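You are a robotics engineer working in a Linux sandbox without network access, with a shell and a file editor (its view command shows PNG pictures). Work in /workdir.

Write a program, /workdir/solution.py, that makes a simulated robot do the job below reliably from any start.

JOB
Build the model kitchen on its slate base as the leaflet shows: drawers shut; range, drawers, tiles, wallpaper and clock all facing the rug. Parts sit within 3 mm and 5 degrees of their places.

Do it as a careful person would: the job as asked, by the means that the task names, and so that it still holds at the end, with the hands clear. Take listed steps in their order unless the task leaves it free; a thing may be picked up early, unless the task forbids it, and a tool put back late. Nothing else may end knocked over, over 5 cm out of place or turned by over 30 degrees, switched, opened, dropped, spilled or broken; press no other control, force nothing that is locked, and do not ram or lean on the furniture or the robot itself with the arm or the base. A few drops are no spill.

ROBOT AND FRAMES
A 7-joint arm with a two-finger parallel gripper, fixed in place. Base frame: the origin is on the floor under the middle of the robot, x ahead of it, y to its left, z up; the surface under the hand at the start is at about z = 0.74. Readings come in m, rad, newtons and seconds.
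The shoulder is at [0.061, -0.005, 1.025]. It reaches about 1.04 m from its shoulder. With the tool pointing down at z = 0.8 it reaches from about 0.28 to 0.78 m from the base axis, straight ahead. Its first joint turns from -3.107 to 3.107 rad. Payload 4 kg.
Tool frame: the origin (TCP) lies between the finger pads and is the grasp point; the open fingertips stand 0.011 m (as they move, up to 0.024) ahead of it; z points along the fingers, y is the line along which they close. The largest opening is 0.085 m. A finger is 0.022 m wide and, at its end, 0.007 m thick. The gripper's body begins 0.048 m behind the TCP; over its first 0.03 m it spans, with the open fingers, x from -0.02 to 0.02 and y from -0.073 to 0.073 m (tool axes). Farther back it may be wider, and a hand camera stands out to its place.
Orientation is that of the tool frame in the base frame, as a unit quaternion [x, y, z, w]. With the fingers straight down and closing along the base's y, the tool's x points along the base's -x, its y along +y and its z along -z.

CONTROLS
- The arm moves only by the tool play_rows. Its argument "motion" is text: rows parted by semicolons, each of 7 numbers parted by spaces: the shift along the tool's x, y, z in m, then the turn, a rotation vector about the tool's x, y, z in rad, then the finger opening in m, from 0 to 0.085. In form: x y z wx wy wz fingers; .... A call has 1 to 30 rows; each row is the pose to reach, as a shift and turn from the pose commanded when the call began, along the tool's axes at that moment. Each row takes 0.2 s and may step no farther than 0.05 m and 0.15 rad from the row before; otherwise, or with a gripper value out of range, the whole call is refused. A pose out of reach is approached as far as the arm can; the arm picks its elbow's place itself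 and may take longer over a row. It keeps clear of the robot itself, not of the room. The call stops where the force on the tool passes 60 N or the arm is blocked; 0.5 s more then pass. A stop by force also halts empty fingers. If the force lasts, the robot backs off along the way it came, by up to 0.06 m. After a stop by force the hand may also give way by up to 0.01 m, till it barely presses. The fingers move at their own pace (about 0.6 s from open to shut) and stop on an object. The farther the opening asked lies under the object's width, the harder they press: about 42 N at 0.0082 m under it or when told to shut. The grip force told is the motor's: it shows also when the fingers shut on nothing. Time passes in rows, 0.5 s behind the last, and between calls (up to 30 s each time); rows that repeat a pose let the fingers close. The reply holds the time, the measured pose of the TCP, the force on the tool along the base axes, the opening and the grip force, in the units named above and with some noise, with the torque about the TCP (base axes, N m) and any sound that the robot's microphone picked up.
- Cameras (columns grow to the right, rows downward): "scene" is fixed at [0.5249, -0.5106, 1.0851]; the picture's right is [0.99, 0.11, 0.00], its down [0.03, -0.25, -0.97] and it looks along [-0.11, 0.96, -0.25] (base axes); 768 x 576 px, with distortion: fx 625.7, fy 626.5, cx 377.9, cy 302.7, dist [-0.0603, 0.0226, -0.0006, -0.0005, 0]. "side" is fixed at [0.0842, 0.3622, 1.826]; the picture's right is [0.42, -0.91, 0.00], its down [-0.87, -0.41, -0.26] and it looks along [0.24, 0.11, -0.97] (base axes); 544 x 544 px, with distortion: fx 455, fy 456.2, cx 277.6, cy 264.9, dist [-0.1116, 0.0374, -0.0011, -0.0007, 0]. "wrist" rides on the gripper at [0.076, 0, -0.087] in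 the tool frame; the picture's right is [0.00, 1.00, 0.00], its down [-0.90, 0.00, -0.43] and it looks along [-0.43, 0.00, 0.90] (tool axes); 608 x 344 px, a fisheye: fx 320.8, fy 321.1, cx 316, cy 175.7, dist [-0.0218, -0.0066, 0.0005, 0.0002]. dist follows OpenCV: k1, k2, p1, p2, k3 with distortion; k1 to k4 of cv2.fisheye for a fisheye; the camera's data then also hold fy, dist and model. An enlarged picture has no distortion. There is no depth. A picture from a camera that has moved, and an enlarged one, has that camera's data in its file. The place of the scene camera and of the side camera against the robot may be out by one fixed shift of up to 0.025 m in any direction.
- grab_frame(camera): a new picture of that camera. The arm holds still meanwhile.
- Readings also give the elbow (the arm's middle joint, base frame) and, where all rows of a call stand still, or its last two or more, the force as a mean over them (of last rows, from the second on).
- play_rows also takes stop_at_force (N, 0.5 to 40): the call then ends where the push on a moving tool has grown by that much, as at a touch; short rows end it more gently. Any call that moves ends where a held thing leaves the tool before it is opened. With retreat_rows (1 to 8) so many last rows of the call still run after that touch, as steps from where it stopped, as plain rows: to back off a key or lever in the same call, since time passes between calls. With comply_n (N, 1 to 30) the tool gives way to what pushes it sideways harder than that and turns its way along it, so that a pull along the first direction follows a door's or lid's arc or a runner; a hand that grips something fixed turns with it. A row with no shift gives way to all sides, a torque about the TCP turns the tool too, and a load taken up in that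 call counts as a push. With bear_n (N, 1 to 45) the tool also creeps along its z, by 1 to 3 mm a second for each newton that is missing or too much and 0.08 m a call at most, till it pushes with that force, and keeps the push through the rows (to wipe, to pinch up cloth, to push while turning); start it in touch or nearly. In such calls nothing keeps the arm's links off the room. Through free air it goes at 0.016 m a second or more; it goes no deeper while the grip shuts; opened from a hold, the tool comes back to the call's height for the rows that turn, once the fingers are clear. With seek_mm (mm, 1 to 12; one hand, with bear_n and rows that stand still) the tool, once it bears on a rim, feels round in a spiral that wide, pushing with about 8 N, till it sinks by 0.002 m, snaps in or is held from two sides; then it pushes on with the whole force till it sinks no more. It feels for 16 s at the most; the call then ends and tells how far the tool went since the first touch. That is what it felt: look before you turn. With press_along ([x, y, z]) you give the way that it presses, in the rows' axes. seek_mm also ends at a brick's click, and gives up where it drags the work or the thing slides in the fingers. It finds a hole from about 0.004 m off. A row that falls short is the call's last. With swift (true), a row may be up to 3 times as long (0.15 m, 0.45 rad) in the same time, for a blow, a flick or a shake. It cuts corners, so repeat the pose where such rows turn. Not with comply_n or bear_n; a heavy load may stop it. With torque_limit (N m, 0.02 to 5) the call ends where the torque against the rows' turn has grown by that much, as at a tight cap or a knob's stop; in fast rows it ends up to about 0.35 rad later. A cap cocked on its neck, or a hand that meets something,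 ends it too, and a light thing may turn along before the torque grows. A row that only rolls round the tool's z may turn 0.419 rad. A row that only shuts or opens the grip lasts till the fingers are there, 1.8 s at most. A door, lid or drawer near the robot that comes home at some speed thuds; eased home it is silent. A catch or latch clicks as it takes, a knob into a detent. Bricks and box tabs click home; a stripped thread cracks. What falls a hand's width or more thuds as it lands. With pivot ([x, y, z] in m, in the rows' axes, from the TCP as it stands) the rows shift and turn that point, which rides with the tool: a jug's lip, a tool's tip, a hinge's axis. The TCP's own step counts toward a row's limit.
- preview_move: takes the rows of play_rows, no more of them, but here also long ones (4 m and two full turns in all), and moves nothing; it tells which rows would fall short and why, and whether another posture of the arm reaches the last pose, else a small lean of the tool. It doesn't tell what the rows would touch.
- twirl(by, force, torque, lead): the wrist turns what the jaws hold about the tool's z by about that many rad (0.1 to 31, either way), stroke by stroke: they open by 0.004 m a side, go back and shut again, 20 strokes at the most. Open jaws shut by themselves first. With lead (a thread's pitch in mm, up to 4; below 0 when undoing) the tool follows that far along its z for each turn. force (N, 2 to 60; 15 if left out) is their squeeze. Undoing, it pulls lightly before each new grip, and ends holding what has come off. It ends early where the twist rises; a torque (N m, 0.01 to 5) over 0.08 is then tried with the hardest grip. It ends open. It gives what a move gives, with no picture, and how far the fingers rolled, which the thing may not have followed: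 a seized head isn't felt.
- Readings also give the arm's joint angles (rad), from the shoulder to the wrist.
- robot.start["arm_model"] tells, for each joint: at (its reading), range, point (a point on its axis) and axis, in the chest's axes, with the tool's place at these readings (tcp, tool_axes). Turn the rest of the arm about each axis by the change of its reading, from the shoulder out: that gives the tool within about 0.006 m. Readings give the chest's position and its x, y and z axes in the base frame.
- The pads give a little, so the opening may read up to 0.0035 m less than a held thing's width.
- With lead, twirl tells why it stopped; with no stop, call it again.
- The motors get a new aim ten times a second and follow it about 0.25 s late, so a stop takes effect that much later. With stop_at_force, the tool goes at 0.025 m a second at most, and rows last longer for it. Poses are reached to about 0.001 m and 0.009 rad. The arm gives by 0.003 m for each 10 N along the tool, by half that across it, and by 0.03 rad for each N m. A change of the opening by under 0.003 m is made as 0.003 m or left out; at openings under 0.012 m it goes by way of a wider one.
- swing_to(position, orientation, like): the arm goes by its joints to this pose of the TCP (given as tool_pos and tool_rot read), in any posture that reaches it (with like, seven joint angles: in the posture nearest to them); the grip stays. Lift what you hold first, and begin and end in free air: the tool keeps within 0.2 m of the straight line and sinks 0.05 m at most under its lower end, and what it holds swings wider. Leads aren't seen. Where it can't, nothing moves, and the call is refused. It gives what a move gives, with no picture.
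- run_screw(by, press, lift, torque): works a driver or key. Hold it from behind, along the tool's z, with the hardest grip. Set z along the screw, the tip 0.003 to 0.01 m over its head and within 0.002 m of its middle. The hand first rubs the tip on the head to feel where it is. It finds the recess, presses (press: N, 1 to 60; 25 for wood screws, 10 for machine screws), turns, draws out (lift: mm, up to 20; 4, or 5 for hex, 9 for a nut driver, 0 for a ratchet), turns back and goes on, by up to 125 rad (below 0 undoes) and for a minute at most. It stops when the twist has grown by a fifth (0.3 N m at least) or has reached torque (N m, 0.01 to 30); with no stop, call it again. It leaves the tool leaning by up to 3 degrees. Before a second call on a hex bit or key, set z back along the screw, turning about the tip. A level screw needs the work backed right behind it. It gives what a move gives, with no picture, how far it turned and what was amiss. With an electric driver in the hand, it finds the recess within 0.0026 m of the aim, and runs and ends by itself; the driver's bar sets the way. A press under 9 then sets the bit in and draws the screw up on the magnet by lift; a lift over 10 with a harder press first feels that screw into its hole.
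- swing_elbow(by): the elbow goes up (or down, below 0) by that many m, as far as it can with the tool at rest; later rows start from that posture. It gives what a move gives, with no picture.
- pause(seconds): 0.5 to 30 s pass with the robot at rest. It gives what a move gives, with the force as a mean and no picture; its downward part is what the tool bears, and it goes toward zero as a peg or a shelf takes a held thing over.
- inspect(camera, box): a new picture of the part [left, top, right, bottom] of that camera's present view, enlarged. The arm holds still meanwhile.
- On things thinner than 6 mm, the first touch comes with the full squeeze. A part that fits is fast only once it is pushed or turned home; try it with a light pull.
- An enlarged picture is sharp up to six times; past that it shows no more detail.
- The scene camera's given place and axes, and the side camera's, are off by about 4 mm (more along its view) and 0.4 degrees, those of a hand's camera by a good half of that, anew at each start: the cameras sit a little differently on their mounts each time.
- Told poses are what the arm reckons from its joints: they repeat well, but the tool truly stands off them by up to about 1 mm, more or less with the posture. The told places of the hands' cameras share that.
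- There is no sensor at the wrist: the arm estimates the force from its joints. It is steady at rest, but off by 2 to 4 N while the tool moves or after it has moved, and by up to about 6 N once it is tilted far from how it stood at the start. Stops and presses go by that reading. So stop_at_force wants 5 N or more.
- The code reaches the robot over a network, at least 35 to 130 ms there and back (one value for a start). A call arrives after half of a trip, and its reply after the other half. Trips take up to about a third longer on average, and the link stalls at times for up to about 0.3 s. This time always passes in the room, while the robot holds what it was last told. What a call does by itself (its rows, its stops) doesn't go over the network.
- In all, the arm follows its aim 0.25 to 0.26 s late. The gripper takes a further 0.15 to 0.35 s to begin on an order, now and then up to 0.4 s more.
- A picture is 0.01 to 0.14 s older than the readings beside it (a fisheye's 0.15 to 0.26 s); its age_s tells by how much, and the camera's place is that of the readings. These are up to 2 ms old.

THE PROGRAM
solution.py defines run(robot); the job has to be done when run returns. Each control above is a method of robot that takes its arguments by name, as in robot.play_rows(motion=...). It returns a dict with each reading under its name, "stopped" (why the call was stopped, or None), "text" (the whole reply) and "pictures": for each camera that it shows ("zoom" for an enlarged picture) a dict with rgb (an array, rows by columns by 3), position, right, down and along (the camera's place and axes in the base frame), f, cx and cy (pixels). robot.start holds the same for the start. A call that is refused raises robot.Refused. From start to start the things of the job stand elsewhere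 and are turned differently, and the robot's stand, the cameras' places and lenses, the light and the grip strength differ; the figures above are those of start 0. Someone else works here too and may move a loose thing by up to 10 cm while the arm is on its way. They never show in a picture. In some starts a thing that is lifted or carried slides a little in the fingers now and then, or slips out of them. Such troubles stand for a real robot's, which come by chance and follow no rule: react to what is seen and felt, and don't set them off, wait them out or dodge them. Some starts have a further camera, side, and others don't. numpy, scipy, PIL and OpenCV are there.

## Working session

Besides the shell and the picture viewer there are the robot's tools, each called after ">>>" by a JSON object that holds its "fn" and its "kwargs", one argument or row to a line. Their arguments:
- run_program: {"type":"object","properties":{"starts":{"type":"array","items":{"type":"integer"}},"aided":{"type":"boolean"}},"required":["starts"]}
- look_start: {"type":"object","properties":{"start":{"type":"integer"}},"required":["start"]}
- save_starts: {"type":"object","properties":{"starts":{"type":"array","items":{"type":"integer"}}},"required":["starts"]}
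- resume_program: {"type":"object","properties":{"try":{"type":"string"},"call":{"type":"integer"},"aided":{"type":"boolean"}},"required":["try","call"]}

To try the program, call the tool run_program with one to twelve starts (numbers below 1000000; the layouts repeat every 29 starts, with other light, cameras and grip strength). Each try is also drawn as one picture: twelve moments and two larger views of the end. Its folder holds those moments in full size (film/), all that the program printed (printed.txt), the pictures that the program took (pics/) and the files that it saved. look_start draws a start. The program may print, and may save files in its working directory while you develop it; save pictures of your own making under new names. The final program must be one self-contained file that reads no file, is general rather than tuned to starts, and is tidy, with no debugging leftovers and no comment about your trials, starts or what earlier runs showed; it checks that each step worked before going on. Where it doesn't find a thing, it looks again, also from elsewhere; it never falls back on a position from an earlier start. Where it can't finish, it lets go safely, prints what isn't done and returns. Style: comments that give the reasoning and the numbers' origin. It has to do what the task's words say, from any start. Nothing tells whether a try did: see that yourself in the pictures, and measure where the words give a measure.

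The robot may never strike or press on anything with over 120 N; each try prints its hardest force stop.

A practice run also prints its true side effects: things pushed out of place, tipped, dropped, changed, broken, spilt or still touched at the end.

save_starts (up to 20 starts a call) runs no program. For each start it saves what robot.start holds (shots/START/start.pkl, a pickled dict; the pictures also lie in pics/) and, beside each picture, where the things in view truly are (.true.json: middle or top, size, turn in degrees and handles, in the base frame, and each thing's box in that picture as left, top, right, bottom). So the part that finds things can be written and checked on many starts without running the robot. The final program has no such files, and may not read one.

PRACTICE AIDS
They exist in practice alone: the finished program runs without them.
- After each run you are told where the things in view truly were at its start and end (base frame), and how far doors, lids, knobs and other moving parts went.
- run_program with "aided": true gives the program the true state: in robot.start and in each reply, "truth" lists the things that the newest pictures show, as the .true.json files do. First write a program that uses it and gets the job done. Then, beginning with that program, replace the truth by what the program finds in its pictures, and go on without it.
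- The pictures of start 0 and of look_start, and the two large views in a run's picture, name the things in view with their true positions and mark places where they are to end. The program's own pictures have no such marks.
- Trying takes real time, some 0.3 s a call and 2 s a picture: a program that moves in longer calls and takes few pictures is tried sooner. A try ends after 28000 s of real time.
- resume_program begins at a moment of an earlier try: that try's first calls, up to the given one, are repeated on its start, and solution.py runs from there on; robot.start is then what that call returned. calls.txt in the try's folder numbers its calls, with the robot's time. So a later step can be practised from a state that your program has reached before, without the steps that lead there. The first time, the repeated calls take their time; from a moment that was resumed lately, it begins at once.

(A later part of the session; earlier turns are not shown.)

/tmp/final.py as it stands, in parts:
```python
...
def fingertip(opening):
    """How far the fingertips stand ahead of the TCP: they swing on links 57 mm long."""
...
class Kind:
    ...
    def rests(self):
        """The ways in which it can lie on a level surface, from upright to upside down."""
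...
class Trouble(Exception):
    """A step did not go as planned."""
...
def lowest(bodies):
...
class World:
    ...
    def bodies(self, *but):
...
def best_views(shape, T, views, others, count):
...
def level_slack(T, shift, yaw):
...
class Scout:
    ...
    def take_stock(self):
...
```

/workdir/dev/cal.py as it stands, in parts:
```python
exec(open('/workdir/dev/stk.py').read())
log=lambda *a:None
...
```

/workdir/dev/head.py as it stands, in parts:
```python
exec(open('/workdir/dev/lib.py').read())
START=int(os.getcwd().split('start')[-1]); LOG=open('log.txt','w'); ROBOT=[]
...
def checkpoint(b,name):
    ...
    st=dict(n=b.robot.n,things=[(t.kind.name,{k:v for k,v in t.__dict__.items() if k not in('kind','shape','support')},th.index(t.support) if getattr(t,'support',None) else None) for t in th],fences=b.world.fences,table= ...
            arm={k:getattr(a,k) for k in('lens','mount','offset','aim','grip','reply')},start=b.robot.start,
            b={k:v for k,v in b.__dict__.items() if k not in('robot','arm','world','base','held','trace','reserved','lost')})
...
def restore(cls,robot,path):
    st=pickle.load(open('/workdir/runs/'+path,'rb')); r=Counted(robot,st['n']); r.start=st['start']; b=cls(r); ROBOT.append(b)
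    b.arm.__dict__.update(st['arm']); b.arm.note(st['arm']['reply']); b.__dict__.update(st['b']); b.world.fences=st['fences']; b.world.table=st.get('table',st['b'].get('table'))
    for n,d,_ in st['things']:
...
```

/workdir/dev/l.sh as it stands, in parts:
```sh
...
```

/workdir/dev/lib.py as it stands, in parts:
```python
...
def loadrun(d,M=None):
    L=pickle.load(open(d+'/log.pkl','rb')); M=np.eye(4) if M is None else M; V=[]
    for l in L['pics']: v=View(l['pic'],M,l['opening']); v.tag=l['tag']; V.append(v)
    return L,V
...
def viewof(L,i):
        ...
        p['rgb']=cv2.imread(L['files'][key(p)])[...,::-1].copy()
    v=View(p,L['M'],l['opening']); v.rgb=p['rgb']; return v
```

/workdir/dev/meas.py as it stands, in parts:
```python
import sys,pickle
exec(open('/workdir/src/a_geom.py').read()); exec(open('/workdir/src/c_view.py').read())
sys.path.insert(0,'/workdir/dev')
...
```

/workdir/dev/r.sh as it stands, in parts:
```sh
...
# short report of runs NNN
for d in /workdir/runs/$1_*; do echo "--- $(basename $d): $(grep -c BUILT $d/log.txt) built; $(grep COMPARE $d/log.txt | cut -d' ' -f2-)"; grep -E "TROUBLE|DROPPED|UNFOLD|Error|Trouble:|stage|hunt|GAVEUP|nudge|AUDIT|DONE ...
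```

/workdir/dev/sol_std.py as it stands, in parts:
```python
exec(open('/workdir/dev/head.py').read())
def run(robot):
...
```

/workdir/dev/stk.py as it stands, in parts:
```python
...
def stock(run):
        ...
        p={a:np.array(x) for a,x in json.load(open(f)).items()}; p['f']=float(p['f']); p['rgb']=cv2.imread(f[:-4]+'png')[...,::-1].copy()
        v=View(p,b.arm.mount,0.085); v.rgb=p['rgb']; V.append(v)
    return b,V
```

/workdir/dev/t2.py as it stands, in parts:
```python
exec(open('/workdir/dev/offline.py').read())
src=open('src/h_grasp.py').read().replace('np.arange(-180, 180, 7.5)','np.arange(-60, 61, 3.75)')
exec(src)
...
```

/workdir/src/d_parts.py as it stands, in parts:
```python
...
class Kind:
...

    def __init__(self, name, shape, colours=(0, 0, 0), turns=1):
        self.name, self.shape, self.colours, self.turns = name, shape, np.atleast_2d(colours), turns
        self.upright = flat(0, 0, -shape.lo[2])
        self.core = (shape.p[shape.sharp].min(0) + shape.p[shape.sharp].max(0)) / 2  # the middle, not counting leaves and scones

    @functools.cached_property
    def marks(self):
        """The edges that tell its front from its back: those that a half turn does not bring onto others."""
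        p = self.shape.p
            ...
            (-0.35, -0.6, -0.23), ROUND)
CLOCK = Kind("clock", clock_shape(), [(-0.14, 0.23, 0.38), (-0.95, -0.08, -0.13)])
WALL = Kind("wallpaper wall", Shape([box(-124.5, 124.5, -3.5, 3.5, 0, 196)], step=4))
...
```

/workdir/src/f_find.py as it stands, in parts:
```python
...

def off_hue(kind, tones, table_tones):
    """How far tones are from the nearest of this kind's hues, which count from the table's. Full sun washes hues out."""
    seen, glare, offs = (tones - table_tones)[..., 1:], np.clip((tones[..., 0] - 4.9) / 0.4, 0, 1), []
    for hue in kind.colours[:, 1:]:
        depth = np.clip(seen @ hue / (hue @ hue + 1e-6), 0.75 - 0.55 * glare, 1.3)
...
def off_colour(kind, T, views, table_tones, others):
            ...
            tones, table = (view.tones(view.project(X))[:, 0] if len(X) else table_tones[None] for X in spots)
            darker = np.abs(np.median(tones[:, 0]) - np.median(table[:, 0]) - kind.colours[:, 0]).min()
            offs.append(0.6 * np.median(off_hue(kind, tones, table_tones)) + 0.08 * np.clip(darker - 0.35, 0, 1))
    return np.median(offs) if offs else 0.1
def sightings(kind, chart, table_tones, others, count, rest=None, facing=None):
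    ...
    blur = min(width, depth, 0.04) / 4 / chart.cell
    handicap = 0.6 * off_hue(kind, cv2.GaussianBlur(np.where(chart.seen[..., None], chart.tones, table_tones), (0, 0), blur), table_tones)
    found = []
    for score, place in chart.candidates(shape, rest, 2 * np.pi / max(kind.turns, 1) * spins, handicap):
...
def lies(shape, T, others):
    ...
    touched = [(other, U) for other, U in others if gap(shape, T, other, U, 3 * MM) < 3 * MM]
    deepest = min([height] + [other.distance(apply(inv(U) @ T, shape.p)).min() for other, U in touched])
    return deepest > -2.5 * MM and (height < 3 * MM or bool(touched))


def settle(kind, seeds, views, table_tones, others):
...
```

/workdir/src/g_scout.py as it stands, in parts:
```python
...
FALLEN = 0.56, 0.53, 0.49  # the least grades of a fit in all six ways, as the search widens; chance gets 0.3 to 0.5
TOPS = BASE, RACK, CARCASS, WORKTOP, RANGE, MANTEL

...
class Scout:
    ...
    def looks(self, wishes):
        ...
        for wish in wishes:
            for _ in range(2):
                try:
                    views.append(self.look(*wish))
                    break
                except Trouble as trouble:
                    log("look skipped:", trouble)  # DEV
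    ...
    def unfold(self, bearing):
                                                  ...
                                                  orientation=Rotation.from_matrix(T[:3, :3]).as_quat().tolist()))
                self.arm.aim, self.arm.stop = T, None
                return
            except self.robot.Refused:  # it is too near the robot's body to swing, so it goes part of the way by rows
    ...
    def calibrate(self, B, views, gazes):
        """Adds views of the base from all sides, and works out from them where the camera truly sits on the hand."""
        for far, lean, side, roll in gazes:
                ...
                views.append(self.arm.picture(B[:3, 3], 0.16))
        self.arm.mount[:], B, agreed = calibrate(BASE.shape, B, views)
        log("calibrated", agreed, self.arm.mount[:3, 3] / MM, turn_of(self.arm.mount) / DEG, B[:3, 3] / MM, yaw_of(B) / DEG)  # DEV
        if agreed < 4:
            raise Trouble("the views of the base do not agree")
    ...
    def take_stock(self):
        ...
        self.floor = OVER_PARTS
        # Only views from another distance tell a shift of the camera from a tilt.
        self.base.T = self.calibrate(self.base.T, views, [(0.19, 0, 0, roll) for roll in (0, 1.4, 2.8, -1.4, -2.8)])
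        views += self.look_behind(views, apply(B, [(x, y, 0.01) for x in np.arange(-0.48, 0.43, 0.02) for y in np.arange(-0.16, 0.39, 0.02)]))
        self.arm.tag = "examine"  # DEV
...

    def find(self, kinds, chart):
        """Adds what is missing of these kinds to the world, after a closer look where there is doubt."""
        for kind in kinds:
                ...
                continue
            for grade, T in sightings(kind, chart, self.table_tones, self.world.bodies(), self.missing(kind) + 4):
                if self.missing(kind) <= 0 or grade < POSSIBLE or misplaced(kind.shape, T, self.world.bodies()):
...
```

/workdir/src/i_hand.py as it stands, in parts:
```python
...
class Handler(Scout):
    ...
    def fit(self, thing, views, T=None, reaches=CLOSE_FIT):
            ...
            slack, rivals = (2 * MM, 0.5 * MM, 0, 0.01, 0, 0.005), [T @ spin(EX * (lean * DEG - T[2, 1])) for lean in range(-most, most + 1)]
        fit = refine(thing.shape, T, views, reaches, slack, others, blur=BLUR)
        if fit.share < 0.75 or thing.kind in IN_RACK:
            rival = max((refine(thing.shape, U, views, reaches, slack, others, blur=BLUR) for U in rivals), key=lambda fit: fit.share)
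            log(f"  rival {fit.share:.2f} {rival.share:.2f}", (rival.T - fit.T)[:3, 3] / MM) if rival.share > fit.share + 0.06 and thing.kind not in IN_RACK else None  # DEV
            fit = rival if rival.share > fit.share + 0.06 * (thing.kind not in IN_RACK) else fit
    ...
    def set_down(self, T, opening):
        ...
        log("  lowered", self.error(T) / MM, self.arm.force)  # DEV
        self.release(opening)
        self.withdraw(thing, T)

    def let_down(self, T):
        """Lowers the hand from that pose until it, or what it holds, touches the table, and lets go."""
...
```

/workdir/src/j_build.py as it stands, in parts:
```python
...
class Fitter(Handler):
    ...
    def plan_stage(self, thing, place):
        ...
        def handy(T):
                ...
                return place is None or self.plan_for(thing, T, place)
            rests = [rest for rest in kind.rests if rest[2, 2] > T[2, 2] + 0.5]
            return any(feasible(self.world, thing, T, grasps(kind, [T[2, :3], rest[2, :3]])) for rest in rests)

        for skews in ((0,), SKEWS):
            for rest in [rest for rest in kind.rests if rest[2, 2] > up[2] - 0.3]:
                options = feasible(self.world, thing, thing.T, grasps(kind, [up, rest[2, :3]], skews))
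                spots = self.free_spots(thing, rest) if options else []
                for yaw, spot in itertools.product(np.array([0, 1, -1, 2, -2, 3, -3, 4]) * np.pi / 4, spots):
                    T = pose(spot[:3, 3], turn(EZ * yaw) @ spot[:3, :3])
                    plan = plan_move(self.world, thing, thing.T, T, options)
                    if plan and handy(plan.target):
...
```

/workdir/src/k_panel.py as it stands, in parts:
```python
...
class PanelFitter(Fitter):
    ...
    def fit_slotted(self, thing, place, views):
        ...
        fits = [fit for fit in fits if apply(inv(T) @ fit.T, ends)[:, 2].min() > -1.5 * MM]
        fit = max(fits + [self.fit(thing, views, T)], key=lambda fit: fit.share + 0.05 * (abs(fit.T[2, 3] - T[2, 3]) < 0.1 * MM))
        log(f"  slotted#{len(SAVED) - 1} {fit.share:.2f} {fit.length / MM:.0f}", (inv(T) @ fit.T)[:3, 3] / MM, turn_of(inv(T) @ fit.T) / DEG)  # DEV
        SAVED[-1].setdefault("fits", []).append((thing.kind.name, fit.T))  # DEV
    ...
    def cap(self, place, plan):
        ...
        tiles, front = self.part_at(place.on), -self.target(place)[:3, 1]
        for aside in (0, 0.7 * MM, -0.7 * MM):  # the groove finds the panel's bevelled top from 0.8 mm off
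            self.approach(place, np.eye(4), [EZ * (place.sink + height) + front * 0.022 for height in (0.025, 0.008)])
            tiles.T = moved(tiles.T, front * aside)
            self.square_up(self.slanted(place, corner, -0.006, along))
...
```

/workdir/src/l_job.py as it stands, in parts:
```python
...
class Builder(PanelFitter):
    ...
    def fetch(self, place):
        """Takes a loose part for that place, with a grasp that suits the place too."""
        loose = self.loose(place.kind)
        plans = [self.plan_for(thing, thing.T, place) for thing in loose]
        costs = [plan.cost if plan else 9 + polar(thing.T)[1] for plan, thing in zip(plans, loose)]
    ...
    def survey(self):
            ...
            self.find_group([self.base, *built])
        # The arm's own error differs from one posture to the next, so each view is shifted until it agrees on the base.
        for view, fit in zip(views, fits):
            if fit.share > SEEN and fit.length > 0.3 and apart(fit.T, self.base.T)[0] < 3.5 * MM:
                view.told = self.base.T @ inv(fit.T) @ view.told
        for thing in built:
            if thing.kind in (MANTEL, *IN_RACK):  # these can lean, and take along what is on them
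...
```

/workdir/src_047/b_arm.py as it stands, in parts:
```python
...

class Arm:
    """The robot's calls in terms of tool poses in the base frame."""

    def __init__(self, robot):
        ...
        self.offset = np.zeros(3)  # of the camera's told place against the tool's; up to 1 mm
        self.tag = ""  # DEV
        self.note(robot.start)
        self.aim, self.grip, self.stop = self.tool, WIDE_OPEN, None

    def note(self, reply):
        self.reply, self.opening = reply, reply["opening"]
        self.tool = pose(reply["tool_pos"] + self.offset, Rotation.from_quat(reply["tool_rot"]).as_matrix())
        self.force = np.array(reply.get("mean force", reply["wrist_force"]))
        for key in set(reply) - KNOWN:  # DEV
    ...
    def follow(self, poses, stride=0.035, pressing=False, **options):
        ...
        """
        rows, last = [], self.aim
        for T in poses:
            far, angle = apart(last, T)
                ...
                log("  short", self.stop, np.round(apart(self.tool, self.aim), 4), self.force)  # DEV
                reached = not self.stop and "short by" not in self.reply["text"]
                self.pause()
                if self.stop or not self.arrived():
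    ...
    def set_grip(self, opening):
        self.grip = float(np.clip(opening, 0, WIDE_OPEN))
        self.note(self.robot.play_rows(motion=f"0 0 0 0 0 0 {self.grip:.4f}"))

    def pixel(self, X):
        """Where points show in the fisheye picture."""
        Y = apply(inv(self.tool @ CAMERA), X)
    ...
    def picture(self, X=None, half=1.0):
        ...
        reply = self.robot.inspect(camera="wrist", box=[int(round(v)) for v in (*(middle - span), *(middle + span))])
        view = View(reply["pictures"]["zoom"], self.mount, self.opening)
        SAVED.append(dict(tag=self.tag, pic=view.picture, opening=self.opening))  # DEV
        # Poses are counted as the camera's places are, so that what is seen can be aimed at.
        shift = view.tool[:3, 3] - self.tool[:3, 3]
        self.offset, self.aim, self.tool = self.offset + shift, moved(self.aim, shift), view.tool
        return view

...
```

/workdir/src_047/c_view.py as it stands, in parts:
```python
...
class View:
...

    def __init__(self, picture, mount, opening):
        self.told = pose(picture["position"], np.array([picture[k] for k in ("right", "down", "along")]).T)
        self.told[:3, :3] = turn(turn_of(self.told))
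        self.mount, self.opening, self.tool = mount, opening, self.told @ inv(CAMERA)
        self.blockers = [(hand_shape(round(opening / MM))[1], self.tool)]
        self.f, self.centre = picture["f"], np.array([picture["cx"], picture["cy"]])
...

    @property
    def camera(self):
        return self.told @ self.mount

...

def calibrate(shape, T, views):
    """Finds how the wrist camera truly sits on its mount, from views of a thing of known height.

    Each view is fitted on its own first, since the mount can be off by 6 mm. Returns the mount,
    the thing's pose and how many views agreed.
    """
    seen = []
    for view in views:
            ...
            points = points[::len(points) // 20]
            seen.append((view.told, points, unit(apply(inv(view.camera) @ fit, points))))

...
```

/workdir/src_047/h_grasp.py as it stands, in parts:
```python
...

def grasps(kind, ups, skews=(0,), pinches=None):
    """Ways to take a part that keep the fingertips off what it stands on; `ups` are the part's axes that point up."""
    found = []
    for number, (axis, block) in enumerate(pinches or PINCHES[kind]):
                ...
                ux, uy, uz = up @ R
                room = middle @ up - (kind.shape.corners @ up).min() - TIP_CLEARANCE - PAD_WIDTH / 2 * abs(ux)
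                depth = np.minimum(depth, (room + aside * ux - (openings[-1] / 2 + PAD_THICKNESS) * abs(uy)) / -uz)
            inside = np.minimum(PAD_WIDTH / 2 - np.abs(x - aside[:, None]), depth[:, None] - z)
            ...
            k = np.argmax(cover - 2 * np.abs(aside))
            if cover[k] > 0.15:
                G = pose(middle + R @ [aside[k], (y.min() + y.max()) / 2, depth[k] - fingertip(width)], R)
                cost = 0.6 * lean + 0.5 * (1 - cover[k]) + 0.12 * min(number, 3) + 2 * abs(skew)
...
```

```bash
cd /workdir; cp -r src src_048
cat > /tmp/e8.py <<'EOF'
exec(open('/workdir/dev/ed.py').read())
# --- joint errors
sub('b_arm.py','''class Arm:
    """The robot's calls in terms of tool poses in the base frame."""
''','''def bend(twists, errors):
    """How small errors in the joints' readings move the hand."""
    shift, w = np.split(errors @ twists, 2)
    return pose(shift, turn(w))


class Arm:
    """The robot's calls in terms of tool poses in the base frame."""
''')
sub('b_arm.py','''        self.tag = ""  # DEV
        self.note(robot.start)
        self.aim, self.grip, self.stop = self.tool, WIDE_OPEN, None

    def note(self, reply):
        self.reply, self.opening = reply, reply["opening"]
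        self.tool = pose(reply["tool_pos"] + self.offset, Rotation.from_quat(reply["tool_rot"]).as_matrix())
''','''        self.errors = np.zeros(7)  # of the joints' readings; 0.2 degrees at the wrist put the camera's aim 1.5 mm off
        self.tag = ""  # DEV
        self.aim = self.bend = np.eye(4)
        self.note(robot.start)
        self.aim, self.grip, self.stop = self.tool, WIDE_OPEN, None

    def twists(self):
        """For each joint as it stands, the shift and the turn that it gives the hand per radian."""
        start, rows = self.robot.start, []
        link, model = pose(start["chest position"], np.transpose(start["chest axes"])), start["arm_model"]
        for point, axis, at, angle in zip(model["point"], model["axis"], model["at"], self.reply["joint angles"]):
            along = link[:3, :3] @ axis
            rows.append(np.r_[np.cross(apply(link, point), along), along])
            link = link @ about(point, np.multiply(axis, angle - at))
        return np.array(rows)

    def note(self, reply):
        """Takes in a reply. All poses are kept as they truly are, which differs from the readings with the posture."""
        self.reply, self.opening, before = reply, reply["opening"], self.bend
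        self.bend = bend(self.twists(), self.errors)
        self.tool = self.bend @ pose(reply["tool_pos"] + self.offset, Rotation.from_quat(reply["tool_rot"]).as_matrix())
        self.aim = self.bend @ inv(before) @ self.aim
''')
sub('b_arm.py','''                reached = not self.stop and "short by" not in self.reply["text"]
''','''                reached = not (self.stop or failed) and "short by" not in self.reply["text"]
''')
sub('b_arm.py','''        rows, last = [], self.aim
''','''        rows, last, failed = [], self.aim, self.stop
''')
sub('b_arm.py','''        self.note(self.robot.play_rows(motion=f"0 0 0 0 0 0 {self.grip:.4f}"))
''','''        self.note(self.robot.play_rows(motion=f"0 0 0 0 0 0 {self.grip:.4f}"))
        if self.reply["stopped"]:
            self.aim = self.tool
''')
sub('b_arm.py','''        view = View(reply["pictures"]["zoom"], self.mount, self.opening)
        SAVED.append(dict(tag=self.tag, pic=view.picture, opening=self.opening))  # DEV
''','''        view = View(reply["pictures"]["zoom"], self.mount, self.opening, self.twists())
        view.correct(self.bend)
        SAVED.append(dict(tag=self.tag, pic=view.picture, opening=self.opening, bend=self.bend, q=self.reply["joint angles"]))  # DEV
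''')
sub('c_view.py','''    def __init__(self, picture, mount, opening):
''','''    def __init__(self, picture, mount, opening, twists):
''')
sub('c_view.py','''        self.mount, self.opening, self.tool = mount, opening, self.told @ inv(CAMERA)
''','''        self.mount, self.opening, self.twists, self.tool = mount, opening, twists, self.told @ inv(CAMERA)
''')
sub('c_view.py','''    @property
    def camera(self):
''','''    def correct(self, D):
        """Notes that the hand truly stood that far off."""
        self.told, self.tool[:] = D @ self.told, D @ self.tool

    @property
    def camera(self):
''')
sub('c_view.py','''    """Finds how the wrist camera truly sits on its mount, from views of a thing of known height.

    Each view is fitted on its own first, since the mount can be off by 6 mm. Returns the mount,
    the thing's pose and how many views agreed.
    """
''','''    """Finds how the wrist camera truly sits on its mount and how the joints misread, from views of a thing of known height.

    Each view is fitted on its own first, since the mount can be off by 9 mm. Returns the mount, what is
    to be added to the joints' errors, the thing's pose and how many views agreed.
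    """
''')
sub('c_view.py','def calibrate(shape, T, views):','def calibrate(shape, T, views, errors):')
cut('c_view.py','''            seen.append((view.told, points''',None,'''            seen.append((view, points, unit(apply(inv(view.camera) @ fit, points))))

    def misses(x):
        mount, U = pose(x[:3], turn(x[3:6])), flat(*x[13:15], T[2, 3], x[15])
        return [np.cross(apply(inv(bend(view.twists, x[6:13]) @ view.told @ mount) @ U, points), sight) / MM for view, points, sight in seen]

    def residuals(x):
        # The mount is good to a few mm and tenths of a degree, the joints to 0.2 degrees.
        return np.concatenate([m.ravel() for m in misses(x)] + [x[:6] / 0.01, (errors + x[6:13]) / 0.003])

    x = least_squares(residuals, np.r_[np.zeros(13), T[:2, 3], yaw_of(T)], loss="soft_l1", f_scale=0.3, x_scale=MM).x
    log("  misses", np.array([np.sqrt((m ** 2).sum(1).mean()) for m in misses(x)]).round(1))  # DEV
    return pose(x[:3], turn(x[3:6])), x[6:13], flat(*x[13:15], T[2, 3], x[15]), sum(np.abs(m).mean() < 0.4 for m in misses(x))
''')
sub('g_scout.py','''        self.arm.mount[:], B, agreed = calibrate(BASE.shape, B, views)
        log("calibrated", agreed, self.arm.mount[:3, 3] / MM, turn_of(self.arm.mount) / DEG, B[:3, 3] / MM, yaw_of(B) / DEG)  # DEV
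''','''        self.arm.mount[:], errors, B, agreed = calibrate(BASE.shape, B, views, self.arm.errors)
        self.arm.errors += errors
        self.arm.pause()
        for view in views:
            view.correct(bend(view.twists, errors))
        log("calibrated", agreed, self.arm.mount[:3, 3] / MM, turn_of(self.arm.mount) / DEG, self.arm.errors / DEG, B[:3, 3] / MM, yaw_of(B) / DEG)  # DEV
''')
sub('g_scout.py','''and works out from them where the camera truly sits on the hand."""''','''and works out from them where the camera truly is in any posture."""''')
sub('g_scout.py','''        # Only views from another distance tell a shift of the camera from a tilt.
        self.base.T = self.calibrate(self.base.T, views, [(0.19, 0, 0, roll) for roll in (0, 1.4, 2.8, -1.4, -2.8)])
''','''        # Only views from another distance tell a shift of the camera from a tilt, and only a leaning hand shows the wrist's errors.
        self.base.T = self.calibrate(self.base.T, views, [(0.19, 0, 0, roll) for roll in (0, 1.4, 2.8, -1.4, -2.8)] + LEANING_GAZES)
''')
sub('g_scout.py','''TOPS = BASE''','''LEANING_GAZES = [(0.22, *gaze) for gaze in ((0.2, -0.6, -2.4), (0.5, 0, -2.4), (0.2, -0.5, -1.2), (0.1, 0.4, -1.4), (0.55, 0, 0), (-0.25, 0, 0),
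                                            (0.1, -0.4, 1.4), (0.2, 0.5, 1.2), (0.5, 0, 2.4), (0.2, 0.6, 2.4))]  # lean, side and roll
TOPS = BASE''')
sub('g_scout.py','''                self.arm.aim, self.arm.stop = T, None
''','''                self.arm.aim, self.arm.stop = self.arm.bend @ moved(T, self.arm.offset), None
''')
sub('l_job.py','''        # The arm's own error differs from one posture to the next, so each view is shifted until it agrees on the base.
''','''        # What is left of the arm's own error differs with the posture, so each view is shifted until it agrees on the base.
''')
sub('l_job.py','''                view.told = self.base.T @ inv(fit.T) @ view.told
''','''                view.correct(self.base.T @ inv(fit.T))
''')
# --- slotted parts
sub('k_panel.py','''        fit = max(fits + [self.fit(thing, views, T)], key=lambda fit: fit.share + 0.05 * (abs(fit.T[2, 3] - T[2, 3]) < 0.1 * MM))
''','''        home = self.fit(thing, views, T)
        fit = max(fits + [home], key=lambda fit: fit.share + 0.05 * (fit is home))
        if apply(inv(T) @ fit.T, ends)[:, 2].max() < 2.5 * MM:  # within the error of measuring: nothing would hold it there
            log("  seated", (inv(T) @ fit.T)[:3, 3] / MM, round(home.share, 2)) if fit is not home else None  # DEV
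            fit = fit._replace(T=home.T)
''')
sub('k_panel.py','''        for aside in (0, 0.7 * MM, -0.7 * MM):  # the groove finds the panel's bevelled top from 0.8 mm off
            self.approach(place, np.eye(4), [EZ * (place.sink + height) + front * 0.022 for height in (0.025, 0.008)])
''','''        # The groove finds the panel's top from 0.5 mm off, and the arm lands no better than that.
        for aside in np.array([0.2, 0.7, 0.2, -0.3, 1.0, -0.6]) * MM:
            self.approach(place, np.eye(4), [EZ * (place.sink + height) + front * 0.028 for height in (0.025, 0.008)])
''')
sub('i_hand.py','''        fit = refine(thing.shape, T, views, reaches, slack, others, blur=BLUR)
        if fit.share < 0.75 or thing.kind in IN_RACK:
            rival = max((refine(thing.shape, U, views, reaches, slack, others, blur=BLUR) for U in rivals), key=lambda fit: fit.share)
''','''
        def fitted(U):
            fit = refine(thing.shape, U, views, reaches, slack, others, blur=BLUR)
            too_far = thing.kind in IN_RACK and abs(fit.T[2, 1]) > (most + 0.5) * DEG
            return fit._replace(share=fit.share - 0.25 * too_far)

        fit = fitted(T)
        if fit.share < 0.75 or thing.kind in IN_RACK:
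            rival = max(map(fitted, rivals), key=lambda fit: fit.share)
''')
# --- the built twin is not the fallen one
sub('f_find.py','''    deepest = min([height] + [other.distance(apply(inv(U) @ T, shape.p)).min() for other, U in touched])
    return deepest > -2.5 * MM and (height < 3 * MM or bool(touched))
''','''    deepest = min([height] + [other.distance(apply(inv(U) @ T, shape.p)).min() for other, U in touched])
    twins = [np.linalg.norm(apply(U, shape.middle) - apply(T, shape.middle)) < 5 * MM for other, U in touched if other is shape]
    return deepest > -2.5 * MM and (height < 3 * MM or bool(touched)) and not any(twins)
''')
# --- the dial's colour counts only for a fallen clock
sub('d_parts.py','''    def __init__(self, name, shape, colours=(0, 0, 0), turns=1):
        self.name, self.shape, self.colours, self.turns = name, shape, np.atleast_2d(colours), turns
''','''    def __init__(self, name, shape, colours=(0, 0, 0), turns=1, sides=()):
        self.name, self.shape, self.colours, self.turns, self.sides = name, shape, np.atleast_2d(colours), turns, sides
''')
sub('d_parts.py','''    @functools.cached_property
    def marks(self):
''','''    def tones(self, T):
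        """Its tones from above at that pose; those of its sides fill much of its outline only once it has fallen over."""
        return self.colours if T[2, 2] > 0.9 else np.array([*self.colours, *self.sides])

    @functools.cached_property
    def marks(self):
''')
sub('d_parts.py','''CLOCK = Kind("clock", clock_shape(), [(-0.14, 0.23, 0.38), (-0.95, -0.08, -0.13)])''','''CLOCK = Kind("clock", clock_shape(), (-0.14, 0.23, 0.38), sides=[(-0.95, -0.08, -0.13)])''')
sub('f_find.py','''def off_hue(kind, tones, table_tones):
    """How far tones are from the nearest of this kind's hues,''','''def off_hue(colours, tones, table_tones):
    """How far tones are from the nearest of these colours' hues,''')
sub('f_find.py','for hue in kind.colours[:, 1:]:','for hue in colours[:, 1:]:')
sub('f_find.py','''- kind.colours[:, 0]).min()
            offs.append(0.6 * np.median(off_hue(kind, tones''','''- kind.tones(T)[:, 0]).min()
            offs.append(0.6 * np.median(off_hue(kind.tones(T), tones''')
sub('f_find.py','''    handicap = 0.6 * off_hue(kind, cv2.GaussianBlur(np.where(chart.seen[..., None], chart.tones, table_tones), (0, 0), blur), table_tones)
''','''    tones = cv2.GaussianBlur(np.where(chart.seen[..., None], chart.tones, table_tones), (0, 0), blur)
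    handicap = 0.6 * off_hue(kind.tones(rest), tones, table_tones)
''')
EOF
python3 /tmp/e8.py; python3 - <<'EOF'
import re
p='/workdir/dev/lib.py'; s=open(p).read()
s=s.replace("v=View(l['pic'],M,l['opening'])","v=View(l['pic'],M,l['opening'],None)").replace("v=View(p,L['M'],l['opening']); v.rgb","v=View(p,L['M'],l['opening'],None); v.correct(l.get('bend',np.eye(4))); v.rgb")
open(p,'w').write(s)
p='/workdir/dev/stk.py'; s=open(p).read(); s=s.replace("View(p,b.arm.mount,0.085)","View(p,b.arm.mount,0.085,None)"); open(p,'w').write(s)
p='/workdir/dev/head.py'; s=open(p).read()
s=s.replace("for k in('lens','mount','offset','aim','grip','reply')","for k in('lens','mount','offset','aim','grip','reply','errors','bend')")
s=s.replace("b.arm.__dict__.update(st['arm']); b.arm.note","b.arm.__dict__.update({'bend':np.eye(4),**st['arm']}); b.arm.note")
open(p,'w').write(s)
EOF
cat dev/sol_std.py; grep -n "off_hue\|\.colours" src/*.py dev/*.py | cut -c1-140; sed -n '/^def apply/,/^$/p;/^def pose/,/^$/p;/^def inv/,/^$/p' src/a_geom.py
```

```text
exec(open('/workdir/dev/head.py').read())
def run(robot):
    b=Builder(Counted(robot)); ROBOT.append(b)
    try:
        b.take_stock(); compare(b); checkpoint(b,'stock'); del SAVED[:]
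        b.build_all(); log('DONE')
    except Exception: log(traceback.format_exc())
    try: b.let_go()
    except Exception: log(traceback.format_exc())
    log('CPU',round(time.process_time())); dump(b)
src/d_parts.py:91:        self.name, self.shape, self.colours, self.turns, self.sides = name, shape, np.atleast_2d(colours), turns, sides
src/d_parts.py:97:        return self.colours if T[2, 2] > 0.9 else np.array([*self.colours, *self.sides])
src/f_find.py:37:def off_hue(colours, tones, table_tones):
src/f_find.py:56:            offs.append(0.6 * np.median(off_hue(kind.tones(T), tones, table_tones)) + 0.08 * np.clip(darker - 0.35, 0, 1))
src/f_find.py:69:    handicap = 0.6 * off_hue(kind.tones(rest), tones, table_tones)
src/g_scout.py:312:        kind = Kind("group", Shape(solids, first.shape.paint, 6), (BASE if first.kind is BASE else FULL_RACK).colours)
def pose(p=(0, 0, 0), R=None):
    T = np.eye(4)
    T[:3, 3] = p
    if R is not None:
        T[:3, :3] = R
    return T

def inv(T):
    return pose(-T[:3, 3] @ T[:3, :3], T[:3, :3].T)

def apply(T, X):
    return np.asarray(X) @ T[:3, :3].T + T[:3, 3]
```

```bash
cd /workdir; cat > /tmp/e9.py <<'EOF'
exec(open('/workdir/dev/ed.py').read())
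sub('b_arm.py','moved(self.aim, shift), view.tool\n','moved(self.aim, shift), view.tool.copy()\n')
sub('g_scout.py','''        for _ in range(2):
            if all(self.missing(kind) <= 0 for kind in STOCK if kind not in (NUT, HINGE)):
                break
            self.find(STOCK, self.chart(self.comb(*self.whole_table()), *self.whole_table()))
''','''        for _ in range(2):
            if any(self.missing(kind) > 0 for kind in PINCHES):
                self.search_table(STOCK)
''')
sub('g_scout.py','''    def find(self, kinds, chart):
''','''    def search_table(self, kinds):
        self.find(kinds, self.chart(self.comb(*self.whole_table()), *self.whole_table()), 10)

    def find(self, kinds, chart, spare=4):
''')
sub('g_scout.py','self.missing(kind) + 4):','self.missing(kind) + spare):')
sub('l_job.py','''        loose = self.loose(place.kind)
        plans =''','''        if not self.loose(place.kind):
            self.search_table([place.kind])
        loose = self.loose(place.kind)
        if not loose:
            raise Trouble(f"the {place.kind.name} is nowhere to be seen")
        plans =''')
EOF
python3 /tmp/e9.py
cat > /tmp/g1.py <<'EOF'
exec(open('/workdir/dev/offline.py').read())
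for kind in (VASE,PLANT,CLOCK,LID,SCONES,WORKTOP,DRAWER,MANTEL,CARCASS,RANGE):
    for rest in kind.rests:
        gs=grasps(kind,[rest[2,:3],EZ])
        out=[]
        for g in gs[:60:2]:
            lean=max(np.arccos(np.clip(-g.G[:3,2]@up,-1,1)) for up in (rest[2,:3],EZ))
            out.append((round(lean/DEG),round(g.cost-0.6*lean,2)))
        print(kind.name,rest[2,:3],len(gs),out[:9])
EOF
python3 /tmp/g1.py | sed 's/np.float64//g' | cut -c1-190 | head -24
```

```text
vase [0. 0. 1.] 50 [(0, (0.03)), (5, (0.04)), (5, (0.04)), (10, (0.06)), (10, (0.06)), (15, (0.08)), (15, (0.08)), (20, (0.1)), (20, (0.1))]
vase [ 0.   -1.   -0.04] 4 [(57, (0.42)), (60, (0.4))]
vase [ 0.  0. -1.] 0 []
plant [0. 0. 1.] 50 [(0, (0.0)), (5, (0.0)), (5, (0.0)), (10, (0.0)), (10, (0.0)), (15, (0.0)), (15, (0.0)), (20, (0.0)), (20, (0.0))]
plant [-0.   -0.99  0.1 ] 16 [(44, (0.17)), (49, (0.13)), (45, (0.2)), (54, (0.11)), (59, (0.07)), (50, (0.2)), (60, (0.13)), (55, (0.19))]
plant [ 0.  0. -1.] 0 []
clock [0. 0. 1.] 100 [(0, (0.12)), (0, (0.14)), (5, (0.12)), (5, (0.12)), (10, (0.12)), (10, (0.12)), (5, (0.2)), (5, (0.2)), (15, (0.12))]
clock [ 0.   -1.   -0.04] 12 [(47, (0.37)), (50, (0.37)), (52, (0.37)), (55, (0.37)), (57, (0.36)), (60, (0.36))]
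clock [ 0.    1.   -0.04] 12 [(47, (0.37)), (50, (0.37)), (52, (0.37)), (55, (0.37)), (57, (0.36)), (60, (0.36))]
clock [-0.99  0.    0.16] 18 [(41, (0.42)), (45, (0.41)), (46, (0.41)), (51, (0.39)), (50, (0.41)), (56, (0.38)), (55, (0.41)), (61, (0.37)), (60, (0.4))]
clock [ 0.99 -0.    0.16] 18 [(41, (0.42)), (45, (0.41)), (46, (0.41)), (51, (0.39)), (50, (0.41)), (56, (0.38)), (55, (0.41)), (61, (0.37)), (60, (0.4))]
clock [ 0.  0. -1.] 0 []
hotplate lid [0. 0. 1.] 50 [(0, (0.07)), (5, (0.1)), (5, (0.1)), (10, (0.13)), (10, (0.13)), (15, (0.16)), (15, (0.16)), (20, (0.18)), (20, (0.18))]
hotplate lid [ 0. -1.  0.] 14 [(45, (0.29)), (50, (0.26)), (55, (0.23)), (50, (0.29)), (60, (0.23)), (55, (0.3)), (60, (0.3))]
hotplate lid [ 0.  0. -1.] 0 []
scone board [0. 0. 1.] 50 [(0, (0.12)), (5, (0.15)), (5, (0.15)), (10, (0.17)), (10, (0.17)), (15, (0.19)), (15, (0.19)), (20, (0.21)), (20, (0.21))]
scone board [ 0. -1.  0.] 14 [(45, (0.26)), (50, (0.25)), (50, (0.26)), (55, (0.25)), (55, (0.26)), (60, (0.24)), (60, (0.27))]
scone board [ 0.  0. -1.] 0 []
worktop [0. 0. 1.] 100 [(0, (0.14)), (0, (0.26)), (5, (0.21)), (5, (0.21)), (10, (0.28)), (10, (0.28)), (5, (0.33)), (5, (0.33)), (15, (0.33))]
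worktop [ 0. -1.  0.] 14 [(45, (0.42)), (50, (0.42)), (50, (0.42)), (55, (0.42)), (55, (0.42)), (60, (0.41)), (60, (0.41))]
worktop [-1.  0.  0.] 14 [(45, (0.54)), (50, (0.54)), (50, (0.54)), (55, (0.54)), (55, (0.54)), (60, (0.53)), (60, (0.53))]
worktop [ 0.  0. -1.] 0 []
drawer [0. 0. 1.] 150 [(0, (0.09)), (5, (0.1)), (5, (0.1)), (10, (0.11)), (10, (0.11)), (0, (0.21)), (15, (0.12)), (15, (0.12)), (5, (0.24))]
drawer [ 0. -1.  0.] 28 [(45, (0.14)), (50, (0.14)), (50, (0.14)), (55, (0.14)), (55, (0.14)), (60, (0.14)), (60, (0.14)), (45, (0.5)), (50, (0.5))]
```

```bash
cd /workdir; cat > /tmp/e10.py <<'EOF'
exec(open('/workdir/dev/ed.py').read())
sub('h_grasp.py','''def grasps(kind, ups, skews=(0,), pinches=None):
    """Ways to take a part that keep the fingertips off what it stands on; `ups` are the part's axes that point up."""
''','''def grasps(kind, ups, skews=(0,), pinches=None, hover=0.0):
    """Ways to take a part that keep the fingertips off what it stands on.

    `ups` are the part's axes that point up, in turn; with the last one it hovers by that much.
    """
''')
sub('h_grasp.py','''- TIP_CLEARANCE - PAD_WIDTH / 2 * abs(ux)
''','''- TIP_CLEARANCE - PAD_WIDTH / 2 * abs(ux) + hover * (up is ups[-1])
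''')
sub('h_grasp.py','''            if cover[k] > 0.15:
''','''            if cover[k] > (0.3 if kind is VASE else 0.15):  # the pads' edges would squeeze out a bulb
''')
sub('j_build.py','''            rests = [rest for rest in kind.rests if rest[2, 2] > T[2, 2] + 0.5]
            return any(feasible(self.world, thing, T, grasps(kind, [T[2, :3], rest[2, :3]])) for rest in rests)
''','''            rests = [rest for rest in kind.rests if rest[2, 2] > T[2, 2] + 0.5]
            return any(feasible(self.world, thing, T, grasps(kind, [T[2, :3], rest[2, :3]], hover=hover(T, rest))) for rest in rests)

        def hover(T, rest):
            """The pads' corners would be on the table before a vase that they have stood up."""
            return 4 * MM * (kind is VASE and rest[2, 2] > T[2, 2] + 0.5)
''')
sub('j_build.py','''                options = feasible(self.world, thing, thing.T, grasps(kind, [up, rest[2, :3]], skews))
''','''                options = feasible(self.world, thing, thing.T, grasps(kind, [up, rest[2, :3]], skews, hover=hover(thing.T, rest)))
''')
sub('j_build.py','''                    T = pose(spot[:3, 3], turn(EZ * yaw) @ spot[:3, :3])
''','''                    T = pose(spot[:3, 3] + EZ * hover(thing.T, rest), turn(EZ * yaw) @ spot[:3, :3])
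''')
sub('i_hand.py','''        self.release(opening)
        self.withdraw(thing, T)

    def let_down''','''        self.release(opening)
        self.withdraw(thing, moved(T, EZ * (TABLE - lowest([(thing.shape, T)]))))

    def let_down''')
EOF
python3 /tmp/e10.py
cat > /tmp/g2.py <<'EOF'
exec(open('/workdir/dev/offline.py').read())
kind=VASE; rest=kind.rests[1]
for h in (0,3*MM,4*MM,5*MM):
    gs=grasps(kind,[rest[2,:3],EZ],hover=h); out=[]
    for g in gs[::2]:
        lean=max(np.arccos(np.clip(-g.G[:3,2]@up,-1,1)) for up in (rest[2,:3],EZ))
        out.append((round(np.arccos(-g.G[2,2])/DEG),round(1-2*(g.cost-0.6*lean),2),(apply(g.G,EZ*fingertip(g.width))/MM)[1:].round(1)))
    print(h,out)
b=load('048_start25/cp_16.pkl'); v=b.world.all(VASE)[0]
for x,y,a in ((12,184,0),(232,-66,1),(-200,-100,2),(-200,-100,4),(100,-130,5)):
    v.T=b.base.T@flat(x*MM,y*MM,-BASE_HEIGHT,a)@rest; t=time.time()
    p=b.plan_for(v,v.T,PLACES[17]); q=b.plan_stage(v,PLACES[17]); print(p and p.cost, q and (q.cost,q.grasp.G[:3,2],q.target[2]),round(time.time()-t,1))
EOF
python3 /tmp/g2.py | sed 's/np.float64//g; s/array//g' | cut -c1-400
```

```text
0 []
0.003 [(45, (0.31), ([-0.6,  7.2])), (35, (0.48), ([-1.7,  5.2])), (40, (0.37), ([-1.2,  6.3])), (60, (0.44), ([1.4, 8.3])), (55, (0.33), ([0.3, 7.8]))]
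0.004 [(45, (0.46), ([-0.6,  5.7])), (40, (0.51), ([-1.3,  4.9])), (50, (0.42), ([0.1, 6.6])), (35, (0.54), ([-2.2,  4.1])), (55, (0.42), ([0.8, 7.5])), (60, (0.48), ([1.2, 7.3]))]
0.005 [(45, (0.55), ([-0.8,  4.6])), (50, (0.56), ([0.1, 5.3])), (40, (0.56), ([-1.8,  3.9])), (35, (0.66), ([-1.6,  3.4])), (55, (0.54), ([0.8, 6.2])), (60, (0.55), ([1.6, 7.1]))]
None ((0.2232275744034636), ([0.  , 0.97, 0.26]), ([ 0.  , -1.  , -0.04,  0.75])) 0.6
None ((0.129801550853433), ([ 0.,  1., -0.]), ([ 0.  , -1.  , -0.04,  0.75])) 0.8
None ((1.030290939002922), ([ 0.  ,  0.71, -0.71]), ([0.  , 0.  , 1.  , 0.74])) 4.6
None ((0.16275450850102458), ([0.  , 1.  , 0.09]), ([ 0.  , -1.  , -0.04,  0.75])) 0.6
None ((1.144784133958514), ([ 0.  ,  0.87, -0.5 ]), ([0.  , 0.  , 1.  , 0.74])) 4.5
```

```bash
cd /workdir; sed -i 's/return 4 \* MM \* (kind is VASE/return 5 * MM * (kind is VASE/' src/j_build.py; cat > solution.py <<'EOF'
exec(open('/workdir/dev/head.py').read())
def run(robot):
    b=Builder(Counted(robot)); ROBOT.append(b)
    try:
        b.take_stock(); compare(b); checkpoint(b,'stock'); del SAVED[:]
        b.survey()
    except Exception: log(traceback.format_exc())
    log('CPU',round(time.process_time())); dump(b)
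EOF
```

```text
(no output)
```

>>> {"fn": "run_program", "kwargs": {
  "starts": [25,28]
}}

```text
start 25: the program ran to its end; ended at 596 s after 366 calls; force stops 0; side effects: none; picture: runs/049_start25/film.png
truly, at the start (base frame, m): model range middle [0.32, 0.603, 0.778], turned -41.0 degrees; model hotplate lid middle [0.258, 0.373, 0.746], turned -128.0 degrees; model hotplate lid middle [0.204, 0.722, 0.746], turned 31.0 degrees; model scone board middle [0.609, 0.403, 0.749], turned -174.0 degrees; model unit carcass middle [0.223, 0.58, 0.776], turned -52.0 degrees; model worktop middle [0.111, 0.601, 0.744], turned -116.0 degrees; model drawer middle [0.351, 0.296, 0.749], turned 40.0 degrees; model drawer middle [0.543, 0.103, 0.749], turned -136.0 degrees; model drawer middle [0.72, 0.209, 0.749], turned 40.0 degrees; model unit carcass middle [0.284, 0.527, 0.776], turned -47.0 degrees; model worktop middle [0.215, 0.45, 0.744], turned -143.0 degrees; model drawer middle [0.668, 0.119, 0.749], turned -88.0 degrees; model drawer middle [0.766, 0.284, 0.749], turned -142.0 degrees; model drawer middle [0.579, 0.247, 0.749], turned -85.0 degrees; model tile panel middle [0.346, 0.691, 0.81], turned -39.0 degrees; model wallpaper wall middle [0.374, 0.726, 0.843], turned -39.0 degrees
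truly, at the end (base frame, m): model range middle [0.32, 0.603, 0.778], turned -41.0 degrees; model hotplate lid middle [0.258, 0.373, 0.746], turned -128.0 degrees; model hotplate lid middle [0.204, 0.722, 0.746], turned 31.0 degrees; model scone board middle [0.609, 0.403, 0.749], turned -174.0 degrees; model unit carcass middle [0.223, 0.58, 0.776], turned -52.0 degrees; model worktop middle [0.111, 0.601, 0.744], turned -116.0 degrees; model drawer middle [0.351, 0.296, 0.749], turned 40.0 degrees; model drawer middle [0.543, 0.103, 0.749], turned -136.0 degrees; model drawer middle [0.72, 0.209, 0.749], turned 40.0 degrees; model unit carcass middle [0.284, 0.527, 0.776], turned -47.0 degrees; model worktop middle [0.215, 0.45, 0.744], turned -143.0 degrees; model drawer middle [0.668, 0.119, 0.749], turned -88.0 degrees; model drawer middle [0.766, 0.284, 0.749], turned -142.0 degrees; model drawer middle [0.579, 0.247, 0.749], turned -85.0 degrees; model tile panel middle [0.346, 0.691, 0.81], turned -39.0 degrees; model wallpaper wall middle [0.374, 0.726, 0.843], turned -39.0 degrees

start 28: the program ran to its end; ended at 388 s after 234 calls; force stops 0; side effects: none; picture: runs/049_start28/film.png
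truly, at the start (base frame, m): model range middle [0.264, 0.696, 0.778], turned -47.0 degrees; model hotplate lid middle [0.05, 0.755, 0.746], turned 148.0 degrees; model hotplate lid middle [0.17, 0.461, 0.746], turned 108.0 degrees; model scone board middle [0.556, 0.391, 0.749], turned -132.0 degrees; model unit carcass middle [0.208, 0.64, 0.776], turned -44.0 degrees; model worktop middle [0.059, 0.585, 0.744], turned -58.0 degrees; model drawer middle [0.244, 0.403, 0.749], turned -57.0 degrees; model drawer middle [0.35, 0.293, 0.749], turned -40.0 degrees; model drawer middle [0.696, 0.265, 0.749], turned -152.0 degrees; model unit carcass middle [0.183, 0.559, 0.776], turned 159.0 degrees; model worktop middle [0.005, 0.681, 0.744], turned -94.0 degrees; model drawer middle [0.489, 0.206, 0.749], turned -2.0 degrees; model drawer middle [0.623, 0.346, 0.749], turned -24.0 degrees; model drawer middle [0.563, 0.128, 0.749], turned -161.0 degrees; model tile panel middle [0.309, 0.786, 0.81], turned -35.0 degrees; model wallpaper wall middle [0.334, 0.823, 0.843], turned -35.0 degrees
truly, at the end (base frame, m): model range middle [0.264, 0.696, 0.778], turned -47.0 degrees; model hotplate lid middle [0.05, 0.755, 0.746], turned 148.0 degrees; model hotplate lid middle [0.17, 0.461, 0.746], turned 108.0 degrees; model scone board middle [0.556, 0.391, 0.749], turned -132.0 degrees; model unit carcass middle [0.208, 0.64, 0.776], turned -44.0 degrees; model worktop middle [0.059, 0.585, 0.744], turned -58.0 degrees; model drawer middle [0.244, 0.403, 0.749], turned -57.0 degrees; model drawer middle [0.35, 0.293, 0.749], turned -40.0 degrees; model drawer middle [0.696, 0.265, 0.749], turned -152.0 degrees; model unit carcass middle [0.183, 0.559, 0.776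], turned 159.0 degrees; model worktop middle [0.005, 0.681, 0.744], turned -94.0 degrees; model drawer middle [0.489, 0.206, 0.749], turned -2.0 degrees; model drawer middle [0.623, 0.346, 0.749], turned -24.0 degrees; model drawer middle [0.563, 0.128, 0.749], turned -161.0 degrees; model tile panel middle [0.309, 0.786, 0.81], turned -35.0 degrees; model wallpaper wall middle [0.334, 0.823, 0.843], turned -35.0 degrees
```

```bash
cd /workdir; for s in 25 28; do dev/l.sh 049_start$s 200 | grep "calibrated\|misses\|model#\|COMPARE\|Trace\|Error\|CPU\|clock\|skipped\|short"; done
```

```text
[49]   misses [0.2 0.2 0.2 0.2 0.1 0.1 0.1]
[51] calibrated 7 [-1.85  1.25  0.85] [-0.22  0.12 -0.09] [-0.    0.01 -0.23  0.    0.19  0.15  0.01] [429.87 403.74 762.  ] -44.846761265020334
[194]   misses [0.2 0.2 0.3 0.2 0.2 0.1 0.1 0.2 0.2 0.2 0.3 0.3 0.3 0.  0.1 0.1 0.1 0.3 0.1 0.2 0.1 0.1 0.2]
[198] calibrated 23 [-1.33  0.72  1.17] [-0.26  0.03 -0.07] [ 0.   -0.04 -0.14 -0.02  0.21  0.16  0.01] [430.93 403.14 762.  ] -44.97410849451661
[322] clock 0.49 -> clock 0.70 [ 127.84 -115.18]
[492] COMPARE ['tile 2.6mm 0deg', 'wall 2.7mm 0deg']
[596]   model#5 0.90 3250 [ 0.36 -0.2   0.  ] 0.1
[596]   model#5 0.92 2075 [0.02 0.22 0.  ] 0.0
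[596]   model#5 0.93 3425 [-0.03 -0.11  0.  ] 0.1
[596]   model#5 0.93 3523 [ 0.04 -0.01 -0.  ] 0.1
[596]   model#5 0.93 2206 [-0.27 -0.21  0.  ] 0.0
[596]   model#5 0.92 3273 [-0.09  0.14  0.  ] 0.0
[596] CPU 72
[51]   misses [0.2 0.2 0.1 0.1 0.2 0.1]
[53] calibrated 6 [ 0.57 -0.31 -2.32] [-0.1   0.18  0.04] [-0.   -0.01 -0.01  0.04  0.09  0.14  0.  ] [361.73 472.85 762.  ] -45.01551696009959
[196]   misses [0.1 0.1 0.2 0.3 0.3 0.1 0.2 0.1 0.2 0.1 0.6 0.2 0.2 0.1 0.3 0.1 0.1 0.1 0.2 0.1 0.2 0.2]
[200] calibrated 22 [ 1.12 -0.44 -1.82] [-0.09  0.07  0.09] [ 0.   -0.07  0.01  0.05  0.18  0.15 -0.  ] [362.68 472.49 762.  ] -45.10981505056585
[263] clock 0.59 -> clock 0.69 [202.4  131.63]
[282] COMPARE ['rang 2.6mm 0deg', 'scon 2.8mm 0deg', 'carc 2.7mm 0deg', 'work 2.6mm 0deg']
[388]   model#5 0.92 3135 [-0.02 -0.25  0.  ] 0.0
[388]   model#5 0.91 2146 [0.2  0.22 0.  ] 0.0
[388]   model#5 0.93 3440 [ 0.15 -0.26  0.  ] 0.0
[388]   model#5 0.93 3491 [-0.14  0.29  0.  ] 0.0
[388]   model#5 0.93 2257 [-0.04 -0.19  0.  ] -0.0
[388]   model#5 0.92 3404 [-0.05  0.15  0.  ] 0.1
[388] CPU 34
```

```bash
cd /workdir; cat > /tmp/c6.py <<'EOF'
__name__='x'
exec(open('/workdir/dev/cal.py').read())
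for s in (25,28):
    b,V=stock(f'049_start{s}'); e=b.arm.errors*[1,1,-1,1,-1,1,1]; old=pickle.load(open(f'/workdir/runs/048_start{s}/cp_stock.pkl','rb'))['arm']['mount']; new=b.arm.mount.copy()
    raw=[v.told.copy() for v in V]; bs=[bend(np.array([np.r_[np.cross(p,a),a] for p,a in axes(v.tool)]),e) for v in V]
    for name in ('old','new'):
        b.arm.mount[:]=old if name=='old' else new
        for v,r,D in zip(V,raw,bs): v.told=r if name=='old' else D@r
        out=[]
        for t in b.world.all(DRAWER)+b.world.all(CARCASS)+b.world.all(WORKTOP):
            vs=best_views(t.shape,t.T,V,b.world.bodies(t),8)
            fs=[refine(t.shape,t.T,[v],(4,3)+CLOSE_FIT,level_slack(t.T,3*MM,0.05),b.world.bodies(t),blur=BLUR) for v in vs]
            P=np.array([f.T[:2,3] for f in fs if f.share>0.6]); g=refine(t.shape,t.T,[v for v,f in zip(vs,fs) if f.share>0.6],(4,3)+CLOSE_FIT,(3*MM,)*3+(0,0,0.05),b.world.bodies(t),blur=BLUR)
            out.append(f"{np.sqrt(P.var(0).sum())/MM:.1f}/{(g.T[2,3]-t.T[2,3])/MM:+.1f}")
        print(s,name,' '.join(out))
EOF
python3 /tmp/c6.py
```

```text
25 old 1.0/+0.2 1.5/-1.1 1.0/+1.0 1.0/+0.0 1.6/-1.8 0.8/-1.1 0.4/+0.3 1.1/+0.5 1.1/-0.3 0.8/-0.4
25 new 0.3/-0.0 0.3/-0.2 0.3/-0.1 0.3/+0.1 0.3/-0.1 0.3/-0.1 0.3/-0.2 0.5/+0.4 0.3/-0.2 0.8/-0.1
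28 old 0.8/-0.6 0.5/+0.4 1.4/-0.3 1.9/+0.5 2.0/+0.9 1.4/-0.3 0.7/+1.2 0.9/+1.0 1.4/+1.2 1.9/+0.9
28 new 0.4/+0.1 0.3/-0.2 0.6/+0.5 0.5/-0.2 0.5/+0.0 0.7/-0.1 0.4/+0.1 0.4/+0.1 0.8/-0.4 1.5/+0.2
```

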